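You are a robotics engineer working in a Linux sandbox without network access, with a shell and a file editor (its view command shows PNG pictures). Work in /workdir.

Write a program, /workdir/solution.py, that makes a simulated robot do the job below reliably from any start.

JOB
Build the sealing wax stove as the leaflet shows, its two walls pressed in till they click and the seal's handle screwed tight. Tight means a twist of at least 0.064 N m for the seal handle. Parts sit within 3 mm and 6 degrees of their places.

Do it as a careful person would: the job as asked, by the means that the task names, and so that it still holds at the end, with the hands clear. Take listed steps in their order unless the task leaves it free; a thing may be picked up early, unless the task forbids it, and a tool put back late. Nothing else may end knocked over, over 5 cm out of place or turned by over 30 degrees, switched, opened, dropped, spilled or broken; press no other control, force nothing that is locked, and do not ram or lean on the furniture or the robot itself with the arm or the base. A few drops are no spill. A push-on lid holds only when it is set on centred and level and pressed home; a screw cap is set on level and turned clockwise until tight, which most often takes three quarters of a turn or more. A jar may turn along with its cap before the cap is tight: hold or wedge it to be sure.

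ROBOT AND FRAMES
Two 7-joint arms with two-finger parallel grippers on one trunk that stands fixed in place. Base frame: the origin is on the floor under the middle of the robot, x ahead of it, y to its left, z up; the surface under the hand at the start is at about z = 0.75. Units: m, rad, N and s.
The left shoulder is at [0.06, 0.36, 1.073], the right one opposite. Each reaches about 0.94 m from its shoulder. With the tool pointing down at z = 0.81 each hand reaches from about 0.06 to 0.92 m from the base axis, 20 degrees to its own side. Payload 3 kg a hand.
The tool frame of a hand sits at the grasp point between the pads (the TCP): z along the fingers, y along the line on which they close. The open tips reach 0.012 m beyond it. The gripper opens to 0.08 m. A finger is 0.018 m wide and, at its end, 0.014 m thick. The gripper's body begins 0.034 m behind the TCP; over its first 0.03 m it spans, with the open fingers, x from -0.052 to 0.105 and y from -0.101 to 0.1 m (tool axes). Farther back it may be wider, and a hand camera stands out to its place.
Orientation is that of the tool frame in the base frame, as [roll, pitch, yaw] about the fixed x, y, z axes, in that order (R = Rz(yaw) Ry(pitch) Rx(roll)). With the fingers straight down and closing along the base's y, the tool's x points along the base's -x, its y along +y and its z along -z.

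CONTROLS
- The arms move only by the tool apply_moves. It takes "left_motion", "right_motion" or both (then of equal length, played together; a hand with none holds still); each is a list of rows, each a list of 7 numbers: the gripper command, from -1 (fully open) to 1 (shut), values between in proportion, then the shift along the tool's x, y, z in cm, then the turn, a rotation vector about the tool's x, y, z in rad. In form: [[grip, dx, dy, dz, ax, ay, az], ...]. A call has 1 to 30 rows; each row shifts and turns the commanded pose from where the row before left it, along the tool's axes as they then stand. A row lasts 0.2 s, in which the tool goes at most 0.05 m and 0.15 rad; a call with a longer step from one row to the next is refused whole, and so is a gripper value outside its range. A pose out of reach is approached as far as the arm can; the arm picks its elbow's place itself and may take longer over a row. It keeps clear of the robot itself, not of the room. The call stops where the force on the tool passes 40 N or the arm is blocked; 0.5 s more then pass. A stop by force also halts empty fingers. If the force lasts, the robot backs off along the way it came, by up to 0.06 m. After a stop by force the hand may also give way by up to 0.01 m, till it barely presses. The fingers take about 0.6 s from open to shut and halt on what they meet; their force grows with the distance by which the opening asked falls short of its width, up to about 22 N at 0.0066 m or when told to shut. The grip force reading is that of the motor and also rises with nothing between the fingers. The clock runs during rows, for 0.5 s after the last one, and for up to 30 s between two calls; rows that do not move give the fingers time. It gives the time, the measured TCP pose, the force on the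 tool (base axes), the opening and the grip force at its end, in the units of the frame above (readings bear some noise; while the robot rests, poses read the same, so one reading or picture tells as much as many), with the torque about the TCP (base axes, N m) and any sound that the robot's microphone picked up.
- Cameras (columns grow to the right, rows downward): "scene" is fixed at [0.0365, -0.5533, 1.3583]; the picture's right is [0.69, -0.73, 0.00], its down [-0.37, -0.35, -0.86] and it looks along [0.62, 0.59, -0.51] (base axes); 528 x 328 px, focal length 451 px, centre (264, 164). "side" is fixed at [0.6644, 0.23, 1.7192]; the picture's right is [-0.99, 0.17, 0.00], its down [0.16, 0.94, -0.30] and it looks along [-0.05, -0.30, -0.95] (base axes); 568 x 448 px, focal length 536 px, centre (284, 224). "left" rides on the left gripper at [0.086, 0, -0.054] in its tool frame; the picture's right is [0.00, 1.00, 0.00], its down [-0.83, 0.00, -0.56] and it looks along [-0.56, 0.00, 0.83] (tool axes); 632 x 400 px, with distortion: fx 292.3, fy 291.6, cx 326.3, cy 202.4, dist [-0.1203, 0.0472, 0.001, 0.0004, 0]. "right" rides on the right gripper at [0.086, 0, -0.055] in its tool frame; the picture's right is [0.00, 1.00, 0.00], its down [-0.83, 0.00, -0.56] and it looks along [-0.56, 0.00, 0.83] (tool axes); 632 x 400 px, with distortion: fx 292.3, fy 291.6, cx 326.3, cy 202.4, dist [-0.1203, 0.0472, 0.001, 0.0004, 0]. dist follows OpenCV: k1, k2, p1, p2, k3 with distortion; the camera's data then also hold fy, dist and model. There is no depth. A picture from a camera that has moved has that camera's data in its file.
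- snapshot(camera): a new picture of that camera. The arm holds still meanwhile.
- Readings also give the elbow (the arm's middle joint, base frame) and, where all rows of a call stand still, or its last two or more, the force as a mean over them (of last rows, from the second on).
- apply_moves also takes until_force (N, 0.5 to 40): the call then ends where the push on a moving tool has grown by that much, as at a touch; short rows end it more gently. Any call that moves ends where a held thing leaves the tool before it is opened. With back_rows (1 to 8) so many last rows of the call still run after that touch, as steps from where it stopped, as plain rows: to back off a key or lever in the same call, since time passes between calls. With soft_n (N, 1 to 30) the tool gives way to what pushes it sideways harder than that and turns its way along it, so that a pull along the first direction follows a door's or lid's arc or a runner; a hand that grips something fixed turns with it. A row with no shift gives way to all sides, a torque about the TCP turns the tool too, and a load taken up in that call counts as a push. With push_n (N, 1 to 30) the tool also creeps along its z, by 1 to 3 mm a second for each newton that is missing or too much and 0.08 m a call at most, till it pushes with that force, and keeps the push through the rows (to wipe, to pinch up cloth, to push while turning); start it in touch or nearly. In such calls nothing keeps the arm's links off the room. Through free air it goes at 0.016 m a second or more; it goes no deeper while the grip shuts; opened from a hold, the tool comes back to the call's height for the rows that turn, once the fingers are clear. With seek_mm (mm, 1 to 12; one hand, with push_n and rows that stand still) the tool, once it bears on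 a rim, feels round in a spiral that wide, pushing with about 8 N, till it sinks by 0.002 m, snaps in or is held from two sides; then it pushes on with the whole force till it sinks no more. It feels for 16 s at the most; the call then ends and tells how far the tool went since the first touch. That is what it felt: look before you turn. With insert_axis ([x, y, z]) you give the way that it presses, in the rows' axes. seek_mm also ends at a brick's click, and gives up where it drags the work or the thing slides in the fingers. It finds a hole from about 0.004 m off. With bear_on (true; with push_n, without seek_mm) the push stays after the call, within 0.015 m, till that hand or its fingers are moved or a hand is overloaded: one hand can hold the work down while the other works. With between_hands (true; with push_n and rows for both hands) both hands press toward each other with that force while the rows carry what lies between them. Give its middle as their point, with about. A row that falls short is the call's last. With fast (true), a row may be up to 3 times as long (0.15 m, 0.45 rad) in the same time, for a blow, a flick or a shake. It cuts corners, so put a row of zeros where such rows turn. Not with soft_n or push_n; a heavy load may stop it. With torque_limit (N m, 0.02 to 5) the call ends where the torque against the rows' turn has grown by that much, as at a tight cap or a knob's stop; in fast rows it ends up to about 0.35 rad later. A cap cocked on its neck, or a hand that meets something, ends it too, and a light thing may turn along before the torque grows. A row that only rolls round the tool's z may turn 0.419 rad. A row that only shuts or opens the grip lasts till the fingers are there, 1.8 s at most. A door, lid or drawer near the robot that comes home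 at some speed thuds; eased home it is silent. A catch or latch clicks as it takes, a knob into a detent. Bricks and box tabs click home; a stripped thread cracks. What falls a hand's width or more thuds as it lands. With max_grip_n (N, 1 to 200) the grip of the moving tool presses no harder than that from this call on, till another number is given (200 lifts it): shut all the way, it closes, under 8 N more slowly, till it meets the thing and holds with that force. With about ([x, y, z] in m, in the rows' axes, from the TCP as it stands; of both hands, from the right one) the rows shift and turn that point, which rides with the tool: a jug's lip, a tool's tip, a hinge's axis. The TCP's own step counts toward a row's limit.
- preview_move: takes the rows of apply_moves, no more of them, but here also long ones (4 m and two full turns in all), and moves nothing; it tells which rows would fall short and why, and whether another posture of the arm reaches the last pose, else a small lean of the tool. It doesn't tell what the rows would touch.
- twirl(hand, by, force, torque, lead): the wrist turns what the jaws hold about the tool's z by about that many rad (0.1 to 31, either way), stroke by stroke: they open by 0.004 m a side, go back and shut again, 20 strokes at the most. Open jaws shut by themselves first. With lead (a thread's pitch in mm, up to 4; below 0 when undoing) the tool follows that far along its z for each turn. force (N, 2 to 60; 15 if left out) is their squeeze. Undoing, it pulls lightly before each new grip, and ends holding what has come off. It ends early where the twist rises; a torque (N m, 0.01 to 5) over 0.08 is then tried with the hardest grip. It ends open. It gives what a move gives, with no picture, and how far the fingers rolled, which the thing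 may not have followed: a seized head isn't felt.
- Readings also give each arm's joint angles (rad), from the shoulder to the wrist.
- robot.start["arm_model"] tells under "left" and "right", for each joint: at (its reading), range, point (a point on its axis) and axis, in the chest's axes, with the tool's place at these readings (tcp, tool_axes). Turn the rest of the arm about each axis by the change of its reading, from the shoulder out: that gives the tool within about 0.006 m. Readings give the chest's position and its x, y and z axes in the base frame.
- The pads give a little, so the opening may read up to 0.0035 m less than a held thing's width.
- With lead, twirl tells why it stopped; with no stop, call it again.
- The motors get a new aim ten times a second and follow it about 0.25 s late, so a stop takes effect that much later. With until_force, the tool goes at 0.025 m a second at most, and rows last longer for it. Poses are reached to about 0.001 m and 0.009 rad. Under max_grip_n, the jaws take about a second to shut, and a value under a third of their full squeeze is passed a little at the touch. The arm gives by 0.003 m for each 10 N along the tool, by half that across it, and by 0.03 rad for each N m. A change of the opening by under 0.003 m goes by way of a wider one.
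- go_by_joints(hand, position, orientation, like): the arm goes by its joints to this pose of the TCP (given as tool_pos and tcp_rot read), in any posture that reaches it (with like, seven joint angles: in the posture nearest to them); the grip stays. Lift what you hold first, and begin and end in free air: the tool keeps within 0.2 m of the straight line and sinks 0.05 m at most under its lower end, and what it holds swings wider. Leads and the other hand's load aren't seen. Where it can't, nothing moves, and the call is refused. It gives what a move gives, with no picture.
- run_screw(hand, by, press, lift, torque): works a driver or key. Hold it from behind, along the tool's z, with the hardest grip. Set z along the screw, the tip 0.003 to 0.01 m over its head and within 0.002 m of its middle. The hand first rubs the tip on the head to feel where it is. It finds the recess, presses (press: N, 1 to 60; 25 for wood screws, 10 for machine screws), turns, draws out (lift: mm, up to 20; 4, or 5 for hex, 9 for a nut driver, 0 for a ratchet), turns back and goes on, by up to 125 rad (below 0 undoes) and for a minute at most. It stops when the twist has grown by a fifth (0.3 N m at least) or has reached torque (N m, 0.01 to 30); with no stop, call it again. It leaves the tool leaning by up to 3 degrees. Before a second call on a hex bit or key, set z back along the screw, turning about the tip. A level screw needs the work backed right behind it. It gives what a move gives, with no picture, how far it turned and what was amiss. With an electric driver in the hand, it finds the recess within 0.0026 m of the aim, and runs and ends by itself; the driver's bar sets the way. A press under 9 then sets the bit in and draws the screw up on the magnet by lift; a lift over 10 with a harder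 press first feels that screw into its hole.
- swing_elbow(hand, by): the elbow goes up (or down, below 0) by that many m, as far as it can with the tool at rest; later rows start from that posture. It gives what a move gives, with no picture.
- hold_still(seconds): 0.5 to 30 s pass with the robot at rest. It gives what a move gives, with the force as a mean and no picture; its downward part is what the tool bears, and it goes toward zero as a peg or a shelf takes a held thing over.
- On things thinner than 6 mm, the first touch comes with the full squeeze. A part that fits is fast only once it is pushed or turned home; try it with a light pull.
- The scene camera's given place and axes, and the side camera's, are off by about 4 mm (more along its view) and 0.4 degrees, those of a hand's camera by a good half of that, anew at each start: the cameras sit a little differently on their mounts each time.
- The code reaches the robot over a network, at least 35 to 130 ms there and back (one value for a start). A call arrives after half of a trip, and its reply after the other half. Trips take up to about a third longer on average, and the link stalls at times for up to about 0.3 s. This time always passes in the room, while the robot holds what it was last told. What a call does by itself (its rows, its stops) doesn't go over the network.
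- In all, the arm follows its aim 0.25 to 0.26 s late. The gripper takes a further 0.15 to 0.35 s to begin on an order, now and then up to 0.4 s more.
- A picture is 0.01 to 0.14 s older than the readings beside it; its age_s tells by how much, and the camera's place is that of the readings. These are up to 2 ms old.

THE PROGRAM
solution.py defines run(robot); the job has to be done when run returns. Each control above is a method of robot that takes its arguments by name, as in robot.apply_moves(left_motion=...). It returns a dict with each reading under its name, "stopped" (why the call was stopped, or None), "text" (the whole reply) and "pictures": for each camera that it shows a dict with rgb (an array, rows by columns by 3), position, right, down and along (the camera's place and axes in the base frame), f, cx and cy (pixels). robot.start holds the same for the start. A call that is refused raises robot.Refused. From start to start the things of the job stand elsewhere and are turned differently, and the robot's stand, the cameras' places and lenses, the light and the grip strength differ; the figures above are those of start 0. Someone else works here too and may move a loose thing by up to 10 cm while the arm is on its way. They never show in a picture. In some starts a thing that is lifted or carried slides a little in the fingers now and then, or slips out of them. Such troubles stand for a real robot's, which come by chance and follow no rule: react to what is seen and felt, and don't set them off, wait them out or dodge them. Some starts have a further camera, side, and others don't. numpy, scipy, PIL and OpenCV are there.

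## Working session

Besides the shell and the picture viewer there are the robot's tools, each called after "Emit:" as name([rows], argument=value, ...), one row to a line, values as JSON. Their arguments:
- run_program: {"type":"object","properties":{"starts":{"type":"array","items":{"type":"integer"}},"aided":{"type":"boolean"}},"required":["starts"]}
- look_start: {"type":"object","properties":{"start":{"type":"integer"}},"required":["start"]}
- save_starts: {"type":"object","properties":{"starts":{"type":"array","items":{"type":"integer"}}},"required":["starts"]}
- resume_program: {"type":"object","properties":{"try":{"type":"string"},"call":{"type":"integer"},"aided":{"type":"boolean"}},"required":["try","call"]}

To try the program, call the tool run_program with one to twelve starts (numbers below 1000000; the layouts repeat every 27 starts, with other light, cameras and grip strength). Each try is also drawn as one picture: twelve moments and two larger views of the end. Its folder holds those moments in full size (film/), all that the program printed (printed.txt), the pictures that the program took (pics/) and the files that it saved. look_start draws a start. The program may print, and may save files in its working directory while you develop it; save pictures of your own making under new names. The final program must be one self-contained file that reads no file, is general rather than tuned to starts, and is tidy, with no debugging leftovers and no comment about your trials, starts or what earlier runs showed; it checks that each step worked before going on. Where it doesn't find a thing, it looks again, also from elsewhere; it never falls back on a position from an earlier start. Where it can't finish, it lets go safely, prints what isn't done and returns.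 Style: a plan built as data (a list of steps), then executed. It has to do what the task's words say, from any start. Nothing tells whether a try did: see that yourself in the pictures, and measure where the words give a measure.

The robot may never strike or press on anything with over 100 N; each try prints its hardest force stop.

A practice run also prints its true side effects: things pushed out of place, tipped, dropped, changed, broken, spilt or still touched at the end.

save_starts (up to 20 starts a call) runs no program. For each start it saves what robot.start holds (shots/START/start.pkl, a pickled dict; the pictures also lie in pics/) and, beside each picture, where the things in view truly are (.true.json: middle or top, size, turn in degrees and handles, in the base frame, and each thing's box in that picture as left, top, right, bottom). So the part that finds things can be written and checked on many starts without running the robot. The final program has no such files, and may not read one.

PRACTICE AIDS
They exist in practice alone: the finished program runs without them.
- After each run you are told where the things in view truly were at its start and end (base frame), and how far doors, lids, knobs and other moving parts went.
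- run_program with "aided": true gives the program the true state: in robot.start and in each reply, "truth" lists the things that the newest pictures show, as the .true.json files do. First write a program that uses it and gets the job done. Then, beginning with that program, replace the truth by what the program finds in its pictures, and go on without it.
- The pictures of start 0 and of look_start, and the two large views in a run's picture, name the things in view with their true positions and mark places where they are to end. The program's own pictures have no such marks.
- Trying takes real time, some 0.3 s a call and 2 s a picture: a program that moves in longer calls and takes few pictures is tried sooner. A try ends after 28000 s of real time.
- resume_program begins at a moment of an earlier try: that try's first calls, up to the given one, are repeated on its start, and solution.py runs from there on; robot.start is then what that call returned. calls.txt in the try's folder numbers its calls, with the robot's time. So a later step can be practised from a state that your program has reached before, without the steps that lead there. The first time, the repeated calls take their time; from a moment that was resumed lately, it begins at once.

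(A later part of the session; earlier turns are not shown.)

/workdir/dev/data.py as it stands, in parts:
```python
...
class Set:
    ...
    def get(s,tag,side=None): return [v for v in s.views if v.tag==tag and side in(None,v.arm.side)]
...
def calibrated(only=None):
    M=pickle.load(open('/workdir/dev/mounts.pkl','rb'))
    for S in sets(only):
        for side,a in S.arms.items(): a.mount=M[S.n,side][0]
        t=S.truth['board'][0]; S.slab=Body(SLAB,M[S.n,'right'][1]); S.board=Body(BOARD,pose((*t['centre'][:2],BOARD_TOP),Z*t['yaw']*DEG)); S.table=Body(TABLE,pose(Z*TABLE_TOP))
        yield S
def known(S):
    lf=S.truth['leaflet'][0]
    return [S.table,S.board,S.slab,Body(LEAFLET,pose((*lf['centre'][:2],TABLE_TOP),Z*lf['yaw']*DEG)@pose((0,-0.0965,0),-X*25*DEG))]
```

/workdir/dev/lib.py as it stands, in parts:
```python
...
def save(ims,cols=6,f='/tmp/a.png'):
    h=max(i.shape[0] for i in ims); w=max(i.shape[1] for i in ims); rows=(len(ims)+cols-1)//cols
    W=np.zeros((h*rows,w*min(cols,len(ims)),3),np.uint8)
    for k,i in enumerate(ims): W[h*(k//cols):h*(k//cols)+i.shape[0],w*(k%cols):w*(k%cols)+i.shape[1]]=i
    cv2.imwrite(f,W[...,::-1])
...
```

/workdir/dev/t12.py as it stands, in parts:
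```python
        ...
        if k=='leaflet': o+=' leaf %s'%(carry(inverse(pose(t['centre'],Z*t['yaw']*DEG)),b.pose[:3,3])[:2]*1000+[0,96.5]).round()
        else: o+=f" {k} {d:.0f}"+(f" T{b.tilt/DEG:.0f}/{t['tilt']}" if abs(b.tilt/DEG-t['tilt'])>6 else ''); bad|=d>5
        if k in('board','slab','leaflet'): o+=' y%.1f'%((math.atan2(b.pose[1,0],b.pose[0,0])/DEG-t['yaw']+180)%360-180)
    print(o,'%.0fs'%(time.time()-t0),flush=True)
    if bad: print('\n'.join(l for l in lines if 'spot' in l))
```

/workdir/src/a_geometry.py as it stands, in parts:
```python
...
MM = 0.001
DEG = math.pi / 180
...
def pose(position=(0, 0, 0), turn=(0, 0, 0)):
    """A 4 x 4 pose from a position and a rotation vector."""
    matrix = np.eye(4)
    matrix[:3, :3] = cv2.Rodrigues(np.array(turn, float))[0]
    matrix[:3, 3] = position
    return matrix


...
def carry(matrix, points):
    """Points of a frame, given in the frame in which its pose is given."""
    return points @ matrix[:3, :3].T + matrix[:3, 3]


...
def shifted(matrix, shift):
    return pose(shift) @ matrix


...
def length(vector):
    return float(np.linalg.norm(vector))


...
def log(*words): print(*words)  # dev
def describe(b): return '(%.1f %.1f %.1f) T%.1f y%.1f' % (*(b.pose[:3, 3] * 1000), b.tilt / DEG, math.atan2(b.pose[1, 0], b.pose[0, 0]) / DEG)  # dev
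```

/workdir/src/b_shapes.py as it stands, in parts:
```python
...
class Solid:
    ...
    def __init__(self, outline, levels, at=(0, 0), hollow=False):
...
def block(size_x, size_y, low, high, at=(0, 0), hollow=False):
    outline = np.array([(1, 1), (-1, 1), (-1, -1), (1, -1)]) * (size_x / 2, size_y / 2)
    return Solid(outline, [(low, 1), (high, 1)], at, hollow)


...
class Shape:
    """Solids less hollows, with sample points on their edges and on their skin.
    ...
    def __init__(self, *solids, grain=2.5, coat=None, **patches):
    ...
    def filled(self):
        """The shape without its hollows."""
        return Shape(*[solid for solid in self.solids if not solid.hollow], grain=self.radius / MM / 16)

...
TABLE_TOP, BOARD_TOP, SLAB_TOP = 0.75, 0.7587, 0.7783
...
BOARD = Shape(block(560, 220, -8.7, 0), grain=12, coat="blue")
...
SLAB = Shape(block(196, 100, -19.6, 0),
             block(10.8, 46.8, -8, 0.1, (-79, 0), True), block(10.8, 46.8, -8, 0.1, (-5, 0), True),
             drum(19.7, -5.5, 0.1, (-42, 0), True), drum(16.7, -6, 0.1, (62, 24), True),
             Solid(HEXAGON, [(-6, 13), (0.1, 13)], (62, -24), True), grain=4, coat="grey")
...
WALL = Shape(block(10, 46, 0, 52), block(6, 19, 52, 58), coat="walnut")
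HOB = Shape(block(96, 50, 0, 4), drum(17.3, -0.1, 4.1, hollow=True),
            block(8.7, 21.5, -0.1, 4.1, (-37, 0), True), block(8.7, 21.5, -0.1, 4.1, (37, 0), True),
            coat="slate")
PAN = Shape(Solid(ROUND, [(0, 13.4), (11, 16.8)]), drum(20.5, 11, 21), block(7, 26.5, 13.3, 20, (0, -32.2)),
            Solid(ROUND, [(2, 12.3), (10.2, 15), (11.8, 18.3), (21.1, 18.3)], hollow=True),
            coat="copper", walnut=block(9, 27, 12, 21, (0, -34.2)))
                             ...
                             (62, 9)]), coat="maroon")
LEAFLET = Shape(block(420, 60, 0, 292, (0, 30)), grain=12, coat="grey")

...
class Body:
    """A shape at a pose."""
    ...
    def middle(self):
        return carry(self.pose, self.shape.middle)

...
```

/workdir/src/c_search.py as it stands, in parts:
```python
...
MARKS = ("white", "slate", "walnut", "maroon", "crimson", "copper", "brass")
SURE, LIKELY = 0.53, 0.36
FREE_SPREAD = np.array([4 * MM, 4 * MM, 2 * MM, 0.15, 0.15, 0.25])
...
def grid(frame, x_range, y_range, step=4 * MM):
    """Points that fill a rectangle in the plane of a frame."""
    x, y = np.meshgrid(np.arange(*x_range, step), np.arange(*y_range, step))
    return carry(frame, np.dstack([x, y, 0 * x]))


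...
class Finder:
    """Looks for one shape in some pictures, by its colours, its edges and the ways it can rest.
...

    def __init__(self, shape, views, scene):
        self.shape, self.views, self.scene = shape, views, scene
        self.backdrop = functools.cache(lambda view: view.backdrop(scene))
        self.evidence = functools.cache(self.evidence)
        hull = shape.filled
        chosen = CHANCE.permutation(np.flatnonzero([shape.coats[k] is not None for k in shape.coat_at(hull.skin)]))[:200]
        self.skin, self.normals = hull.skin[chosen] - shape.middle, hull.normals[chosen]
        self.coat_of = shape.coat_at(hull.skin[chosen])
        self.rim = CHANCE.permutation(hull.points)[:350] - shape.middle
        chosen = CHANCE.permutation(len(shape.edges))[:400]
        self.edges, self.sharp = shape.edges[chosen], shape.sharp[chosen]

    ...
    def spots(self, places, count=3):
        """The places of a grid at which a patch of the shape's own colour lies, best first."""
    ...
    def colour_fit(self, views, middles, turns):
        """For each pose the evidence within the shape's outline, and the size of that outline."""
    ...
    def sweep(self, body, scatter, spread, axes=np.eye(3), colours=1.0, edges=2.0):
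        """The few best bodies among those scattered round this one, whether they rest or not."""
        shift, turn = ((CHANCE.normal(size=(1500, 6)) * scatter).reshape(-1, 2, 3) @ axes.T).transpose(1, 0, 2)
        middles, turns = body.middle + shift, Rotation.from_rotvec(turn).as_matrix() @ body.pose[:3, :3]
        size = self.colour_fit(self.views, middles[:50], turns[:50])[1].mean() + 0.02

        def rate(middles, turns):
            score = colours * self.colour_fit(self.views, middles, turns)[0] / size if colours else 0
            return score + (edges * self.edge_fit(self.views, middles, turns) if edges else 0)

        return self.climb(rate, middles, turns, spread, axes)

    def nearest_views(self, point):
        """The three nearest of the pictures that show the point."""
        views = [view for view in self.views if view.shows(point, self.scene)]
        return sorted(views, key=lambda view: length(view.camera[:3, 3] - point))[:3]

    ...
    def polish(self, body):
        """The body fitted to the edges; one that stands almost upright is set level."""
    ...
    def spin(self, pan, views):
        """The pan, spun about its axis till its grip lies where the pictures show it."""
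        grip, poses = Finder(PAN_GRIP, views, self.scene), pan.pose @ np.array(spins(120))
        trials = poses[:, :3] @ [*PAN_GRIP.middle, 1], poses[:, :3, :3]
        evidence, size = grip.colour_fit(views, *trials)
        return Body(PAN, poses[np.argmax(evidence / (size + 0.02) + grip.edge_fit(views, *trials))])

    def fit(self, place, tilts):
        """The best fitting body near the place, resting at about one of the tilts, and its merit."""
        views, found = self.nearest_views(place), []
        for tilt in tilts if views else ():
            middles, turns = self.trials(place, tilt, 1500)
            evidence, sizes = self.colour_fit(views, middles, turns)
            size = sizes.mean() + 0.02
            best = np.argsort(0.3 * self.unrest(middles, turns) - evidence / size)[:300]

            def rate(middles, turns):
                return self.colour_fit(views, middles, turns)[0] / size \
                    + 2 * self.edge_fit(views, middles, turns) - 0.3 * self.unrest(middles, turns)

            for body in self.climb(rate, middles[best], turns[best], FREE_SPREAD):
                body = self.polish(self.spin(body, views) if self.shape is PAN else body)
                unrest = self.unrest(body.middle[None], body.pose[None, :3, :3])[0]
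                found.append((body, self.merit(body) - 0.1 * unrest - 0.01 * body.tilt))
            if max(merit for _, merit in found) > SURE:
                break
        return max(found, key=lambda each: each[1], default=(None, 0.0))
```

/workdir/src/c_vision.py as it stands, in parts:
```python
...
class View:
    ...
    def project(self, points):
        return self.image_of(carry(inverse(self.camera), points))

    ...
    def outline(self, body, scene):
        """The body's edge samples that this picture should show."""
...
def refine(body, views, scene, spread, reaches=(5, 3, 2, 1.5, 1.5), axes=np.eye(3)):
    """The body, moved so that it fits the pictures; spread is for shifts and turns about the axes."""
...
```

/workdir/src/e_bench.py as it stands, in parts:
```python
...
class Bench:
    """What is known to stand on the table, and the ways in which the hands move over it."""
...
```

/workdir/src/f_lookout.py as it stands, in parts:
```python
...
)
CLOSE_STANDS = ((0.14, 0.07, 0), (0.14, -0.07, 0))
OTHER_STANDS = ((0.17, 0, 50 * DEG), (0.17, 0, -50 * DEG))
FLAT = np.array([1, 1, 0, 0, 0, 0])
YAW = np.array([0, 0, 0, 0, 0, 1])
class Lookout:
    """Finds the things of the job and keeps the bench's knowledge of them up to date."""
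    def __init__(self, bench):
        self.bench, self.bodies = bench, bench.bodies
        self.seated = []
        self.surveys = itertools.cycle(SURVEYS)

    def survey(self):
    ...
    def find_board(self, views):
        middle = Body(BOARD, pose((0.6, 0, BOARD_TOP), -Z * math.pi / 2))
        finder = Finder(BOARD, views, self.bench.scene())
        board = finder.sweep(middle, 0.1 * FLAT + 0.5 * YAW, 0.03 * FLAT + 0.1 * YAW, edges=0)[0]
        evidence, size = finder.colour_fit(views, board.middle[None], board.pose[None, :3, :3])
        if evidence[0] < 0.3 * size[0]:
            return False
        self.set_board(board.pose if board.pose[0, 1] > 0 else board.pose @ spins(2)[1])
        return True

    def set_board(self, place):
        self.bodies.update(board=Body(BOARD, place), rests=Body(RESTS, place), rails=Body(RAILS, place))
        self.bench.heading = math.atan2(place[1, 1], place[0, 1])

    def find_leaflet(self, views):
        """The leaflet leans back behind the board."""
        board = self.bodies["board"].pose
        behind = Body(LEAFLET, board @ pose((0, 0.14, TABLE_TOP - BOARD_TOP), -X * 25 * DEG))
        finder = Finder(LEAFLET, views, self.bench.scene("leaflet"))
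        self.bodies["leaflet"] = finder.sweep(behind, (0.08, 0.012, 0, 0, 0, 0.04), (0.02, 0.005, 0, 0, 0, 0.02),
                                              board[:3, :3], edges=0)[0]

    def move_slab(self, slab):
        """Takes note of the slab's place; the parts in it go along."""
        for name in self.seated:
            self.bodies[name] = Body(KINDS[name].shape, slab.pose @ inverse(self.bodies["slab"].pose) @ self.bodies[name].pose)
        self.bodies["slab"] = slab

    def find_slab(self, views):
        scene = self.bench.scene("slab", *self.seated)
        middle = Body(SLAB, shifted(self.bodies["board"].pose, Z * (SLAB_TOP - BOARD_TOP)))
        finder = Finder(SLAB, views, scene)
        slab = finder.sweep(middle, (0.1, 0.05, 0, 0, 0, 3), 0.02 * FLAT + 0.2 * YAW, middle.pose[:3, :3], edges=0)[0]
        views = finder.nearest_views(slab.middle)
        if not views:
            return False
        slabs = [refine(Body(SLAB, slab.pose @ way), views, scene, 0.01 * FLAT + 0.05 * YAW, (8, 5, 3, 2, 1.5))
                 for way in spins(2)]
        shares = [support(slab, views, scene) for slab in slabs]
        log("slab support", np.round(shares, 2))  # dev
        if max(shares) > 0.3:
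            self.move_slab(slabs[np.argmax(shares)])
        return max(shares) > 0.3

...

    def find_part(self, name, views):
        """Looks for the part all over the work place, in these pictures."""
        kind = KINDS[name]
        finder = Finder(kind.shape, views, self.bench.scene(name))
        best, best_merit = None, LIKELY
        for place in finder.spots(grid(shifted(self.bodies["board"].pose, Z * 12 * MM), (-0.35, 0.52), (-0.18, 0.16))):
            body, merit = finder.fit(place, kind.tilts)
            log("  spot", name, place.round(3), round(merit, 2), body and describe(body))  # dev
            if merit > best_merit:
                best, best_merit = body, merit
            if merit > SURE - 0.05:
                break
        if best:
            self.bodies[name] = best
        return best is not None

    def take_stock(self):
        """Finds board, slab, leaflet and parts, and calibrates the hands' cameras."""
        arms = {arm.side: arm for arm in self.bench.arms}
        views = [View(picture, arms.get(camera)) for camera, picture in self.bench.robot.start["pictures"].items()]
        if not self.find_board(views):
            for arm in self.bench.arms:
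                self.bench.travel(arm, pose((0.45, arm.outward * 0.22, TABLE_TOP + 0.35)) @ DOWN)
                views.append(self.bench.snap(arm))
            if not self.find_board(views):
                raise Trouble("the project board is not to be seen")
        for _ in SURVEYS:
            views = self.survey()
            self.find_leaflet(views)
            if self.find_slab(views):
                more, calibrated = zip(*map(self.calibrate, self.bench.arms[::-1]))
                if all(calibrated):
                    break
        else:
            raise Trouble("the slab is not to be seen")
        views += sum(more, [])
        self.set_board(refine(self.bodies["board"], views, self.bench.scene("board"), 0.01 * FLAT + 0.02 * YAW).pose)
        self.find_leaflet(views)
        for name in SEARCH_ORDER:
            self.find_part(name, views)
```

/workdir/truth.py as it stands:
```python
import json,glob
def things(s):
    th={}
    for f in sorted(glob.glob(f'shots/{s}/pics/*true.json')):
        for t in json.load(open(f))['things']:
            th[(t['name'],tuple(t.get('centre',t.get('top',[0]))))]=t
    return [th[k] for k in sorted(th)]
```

```bash
cd /workdir && python3 - <<'E'
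s=open('src/b_shapes.py').read()
s=s.replace("grain=self.radius / MM / 16)","grain=self.radius / MM / 24)")
s=s.replace('''LEAFLET = Shape(block(420, 60, 0, 292, (0, 30)), grain=12, coat="grey")''','''LEAFLET = Shape(block(420, 60, 0, 292, (0, 30)), grain=12)
LEAFLET_FACE = Shape(block(420, 1, 0, 292), grain=8, coat="grey")''')
open('src/b_shapes.py','w').write(s)
s=open('src/c_search.py').read()
s=s.replace('''    def __init__(self, shape, views, scene):''','''    def __init__(self, shape, views, scene, samples=200):''')
s=s.replace('''        hull = shape.filled
''','''        hull = shape if shape is HOB else shape.filled
''').replace("[:200]","[:samples]")
s=s.replace("size=(1500, 6)","size=(600, 6)")
s=s.replace("self.merit(body) - 0.1 * unrest - 0.01 * body.tilt","self.merit(body) * (1 - 0.25 * unrest) - 0.01 * body.tilt")
s=s.replace("SURE, LIKELY = 0.53, 0.36","SURE, LIKELY = 0.5, 0.33")
s=s.replace("if max(merit for _, merit in found) > SURE:","if max(merit for _, merit in found) > SURE + 0.06:")
open('src/c_search.py','w').write(s)
s=open('src/f_lookout.py').read()
s=s.replace("Finder(BOARD, views, self.bench.scene())","Finder(BOARD, views, self.bench.scene(), 800)")
s=s.replace('''        evidence, size = finder.colour_fit(views, board.middle''','''        board = refine(board, views, self.bench.scene(), 0.02 * FLAT + 0.03 * YAW, (10, 6, 4, 3))
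        evidence, size = finder.colour_fit(views, board.middle''')
a=s.index('        behind = Body('); b=s.index('    def move_slab')
s=s[:a]+'''        behind = Body(LEAFLET_FACE, board @ pose((0, 0.14, TABLE_TOP - BOARD_TOP), -X * 25 * DEG))
        scene, spread = self.bench.scene("leaflet"), (0.02, 0.006, 0, 0, 0, 0.02)
        face = Finder(LEAFLET_FACE, views, scene, 1500).sweep(behind, (0.08, 0.012, 0, 0, 0, 0.04), spread, board[:3, :3], edges=0)[0]
        self.bodies["leaflet"] = Body(LEAFLET, refine(face, views, scene, spread, (6, 4, 3), board[:3, :3]).pose)

'''+s[b:]
s=s.replace("finder = Finder(SLAB, views, scene)","finder = Finder(SLAB, views, scene, 600)")
a=s.index('    def find_part('); b=s.index('    def take_stock')
s=s[:a]+'''    def guesses(self, name):
        """Where the part was last seen, and the racks on the board that are made for it."""
        shape, board = KINDS[name].shape, self.bodies["board"].pose
        racks = [Body(shape, board @ pose(np.array(place) * MM)) for place in RACKS.get(shape, ())]
        free = [rack for rack in racks if all(length(rack.middle - body.middle) > 0.02
                                              for body in self.bench.scene(name) if body.shape is shape)]
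        return [self.bodies[name]] * (name in self.bodies) + free

    def candidates(self, name, views, area):
        """What in these pictures may be the part, each with its merit, best first."""
        finder, found = Finder(KINDS[name].shape, views, self.bench.scene(name)), []
        places = grid(shifted(self.bodies["board"].pose, Z * 12 * MM), *area)
        fits = itertools.chain(map(finder.confirm, self.guesses(name)), finder.search(places, KINDS[name].tilts))
        for body, merit in fits:
            log("  candidate", name, round(merit, 2), body and describe(body))  # dev
            if merit > LIKELY / 2:
                found.append((body, merit))
            if merit > SURE:
                break
        return sorted(found, key=lambda each: -each[1])

'''+s[b:]
s=s.replace('''            self.find_part(name, views)''','''            found = self.candidates(name, views, NEAR_AREA)
            if found:
                self.bodies[name] = found[0][0]
                self.merits[name] = found[0][1]  # dev''')
s=s.replace("        self.seated = []\n","        self.seated = []\n        self.merits = {}  # dev\n")
s=s.replace("CLOSE_STANDS =","NEAR_AREA, WIDE_AREA = ((-0.29, 0.45), (-0.17, 0.135)), ((-0.38, 0.55), (-0.2, 0.24))\nRACKS = {HOB: [(-205, -55, 8)], WALL: [(-174, 56, 0), (-234, 56, 0)]}\nCLOSE_STANDS =")
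open('src/f_lookout.py','w').write(s)
s=open('src/c_search.py').read()
s=s.replace('''                body = self.polish(self.spin(body, views) if self.shape is PAN else body)
                unrest = self.unrest(body.middle[None], body.pose[None, :3, :3])[0]
                found.append((body, self.merit(body) * (1 - 0.25 * unrest) - 0.01 * body.tilt))
''','''                found.append(self.confirm(body))
''')
s=s.replace('''    def fit(self, place, tilts):''','''    def confirm(self, body):
        """The body fitted to the pictures, and its merit, which is less if it can't rest so."""
        views = self.nearest_views(body.middle)
        body = self.polish(self.spin(body, views) if self.shape is PAN and views else body)
        unrest = self.unrest(body.middle[None], body.pose[None, :3, :3])[0]
        return body, self.merit(body) * (1 - 0.25 * unrest) - 0.01 * body.tilt

    def search(self, places, tilts):
        for place in self.spots(places):
            yield self.fit(place, tilts)

    def fit(self, place, tilts):''')
open('src/c_search.py','w').write(s)
s=open('dev/t12.py').read()
s=s.replace('''o+=f" {k} {d:.0f}"+''','''o+=f" {k} {d:.0f}"+(f"[{K.merits[n]*100:.0f}]" if n in K.merits else "")+''').replace("if 'spot' in l","if 'candidate' in l and 0")
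s=s.replace("    if bad: print(","    if 0: print(")
open('dev/t12.py','w').write(s)
E
cd dev; (timeout 570 python3 t12.py 0 1 3 8 9 10 > /tmp/o1 2>&1 & timeout 570 python3 t12.py 11 14 18 20 22 23 >/tmp/o2 2>&1; wait; cat /tmp/o1 /tmp/o2)
```

```text
Traceback (most recent call last):
  File "/workdir/dev/t12.py", line 12, in <module>
    try: K.take_stock()
         ~~~~~~~~~~~~^^
  File "/workdir/src/f_lookout.py", line 142, in take_stock
    found = self.candidates(name, views, NEAR_AREA)
  File "/workdir/src/f_lookout.py", line 110, in candidates
    fits = itertools.chain(map(finder.confirm, self.guesses(name)), finder.search(places, KINDS[name].tilts))
                                               ~~~~~~~~~~~~^^^^^^
  File "/workdir/src/f_lookout.py", line 104, in guesses
    return [self.bodies[name]] * (name in self.bodies) + free
            ~~~~~~~~~~~^^^^^^
KeyError: 'hob'
Traceback (most recent call last):
  File "/workdir/dev/t12.py", line 12, in <module>
    try: K.take_stock()
         ~~~~~~~~~~~~^^
  File "/workdir/src/f_lookout.py", line 142, in take_stock
    found = self.candidates(name, views, NEAR_AREA)
  File "/workdir/src/f_lookout.py", line 110, in candidates
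    fits = itertools.chain(map(finder.confirm, self.guesses(name)), finder.search(places, KINDS[name].tilts))
                                               ~~~~~~~~~~~~^^^^^^
  File "/workdir/src/f_lookout.py", line 104, in guesses
    return [self.bodies[name]] * (name in self.bodies) + free
            ~~~~~~~~~~~^^^^^^
KeyError: 'hob'
```

```bash
cd /workdir && sed -i 's/return \[self.bodies\[name\]\] \* (name in self.bodies) + free/return [self.bodies[name], *free] if name in self.bodies else free/' src/f_lookout.py; cd dev; (timeout 570 python3 t12.py 0 1 3 8 9 10 > /tmp/o1 2>&1 & timeout 570 python3 t12.py 11 14 18 20 22 23 >/tmp/o2 2>&1; wait; cat /tmp/o1 /tmp/o2)
```

```text
 0 support [0.36 0.56] board 2 y-0.4 slab 1 y0.4 leaf [-1. -1.] y-0.0 hob 1[49] wall 2[51] wall 73[18] T124/0 handle 1[71] head 1[53] pan 1[62] pot 1[74] light 0[40] 88s
 1 support [0.67 0.4 ] board 16 y1.4 slab 1 y0.7 leaf [-7. -2.] y-1.4 hob 0[47] wall 4[42] T6/0 wall 2[43] handle 1[79] head 1[51] pan 1[45] pot 1[72] light 1[67] 85s
 3 support [0.31 0.47] board 0 y0.0 slab 1 y-0.2 leaf [-7. -6.] y-3.9 hob 0[50] wall 2[58] wall 1[48] handle 1[72] head 1[53] pan 1[53] pot 1[75] light 1[71] 67s
 8 support [0.37 0.51] board 1 y-0.0 slab 1 y0.3 leaf [  3. -18.] y0.9 hob 2[46] wall 1[53] wall 4[27] T8/0 handle 1[67] head 0[61] pan 1[60] pot 1[57] light 1[53] 65s
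 9 support [0.58 0.37] board 1 y-0.0 slab 1 y-0.4 leaf [-0. -1.] y-0.1 hob 1[50] wall 2[50] wall 2[50] handle 0[82] head 1[55] pan 1[52] pot 0[77] light 0[61] 59s
10 support [0.4 0.6] board 1 y0.3 slab 1 y-0.1 leaf [  5. -26.] y1.2 hob 0[46] wall 1[33] wall 2[37] handle 1[68] head 0[60] pan 0[57] pot 1[67] light 1[72] 98s
11 support [0.59 0.42] board 1 y0.4 slab 1 y-0.2 leaf [-8.  1.] y-1.4 hob 1[54] wall 3[48] T9/0 wall 14[23] T90/0 handle 1[57] head 1[55] pan 1[50] pot 1[52] light 1[77] 92s
14 support [0.4  0.59] board 0 y0.3 slab 1 y0.2 leaf [-8. -1.] y-2.7 hob 1[45] wall 1[50] wall 8[33] T10/0 handle 1[80] head 1[54] pan 1[53] pot 1[50] light 0[77] 80s
18 support [0.42 0.29] board 1 y-0.3 slab 1 y-0.4 leaf [-6. -3.] y-3.0 hob 1[47] wall 0[55] wall 1[27] handle 1[60] head 2[58] pan 0[55] pot 0[69] light 0[71] 58s
20 support [0.32 0.46] board 1 y-0.1 slab 0 y-0.3 leaf [-1. -0.] y-0.2 hob 1[39] wall 1[55] wall 13[45] T89/0 handle 1[68] head 2[43] pan 1[51] pot 1[67] light 1[68] 74s
22 support [0.32 0.48] board 1 y0.0 slab 1 y-0.4 leaf [ 0. -0.] y0.0 hob 1[52] wall 3[54] wall 1[25] handle 1[82] head 2[57] pan 1[64] pot 1[79] light 1[85] 44s
23 support [0.31 0.22] board 0 y-0.2 slab 1 y-0.3 leaf [ -6. -11.] y-3.9 hob 1[38] wall 3[59] wall 4[30] T11/0 handle 1[66] head 1[54] pan 4[36] T169/23 pot 1[69] light 0[74] 103s
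```

```bash
cd /workdir/dev && cat > t13.py <<'E'
from data import *
ims=[]
for S in calibrated([10,23,1]):
    B=Bench.__new__(Bench); B.bodies={"table": S.table}; B.held=None; K=Lookout(B); K.set_board(S.board.pose); B.bodies['slab']=S.slab
    vs=S.get('survey')+S.get('calib'); K.find_leaflet(vs); L=Body(LEAFLET_FACE,B.bodies['leaflet'].pose); T=Body(LEAFLET_FACE,known(S)[3].pose)
    for v in [vs[0],vs[1],vs[2]]:
        im=v.rgb.copy()
        for b,c in((L,(0,255,0)),(T,(255,0,255)),(S.board,(255,255,0))):
            for q in v.project(carry(b.pose,v.outline(b,[])[:,0])): cv2.circle(im,tuple(int(round(k)) for k in q),1,c,-1)
        ims.append(im[100:])
save(ims,3)
E
python3 t13.py
```

```text
(no output)
```

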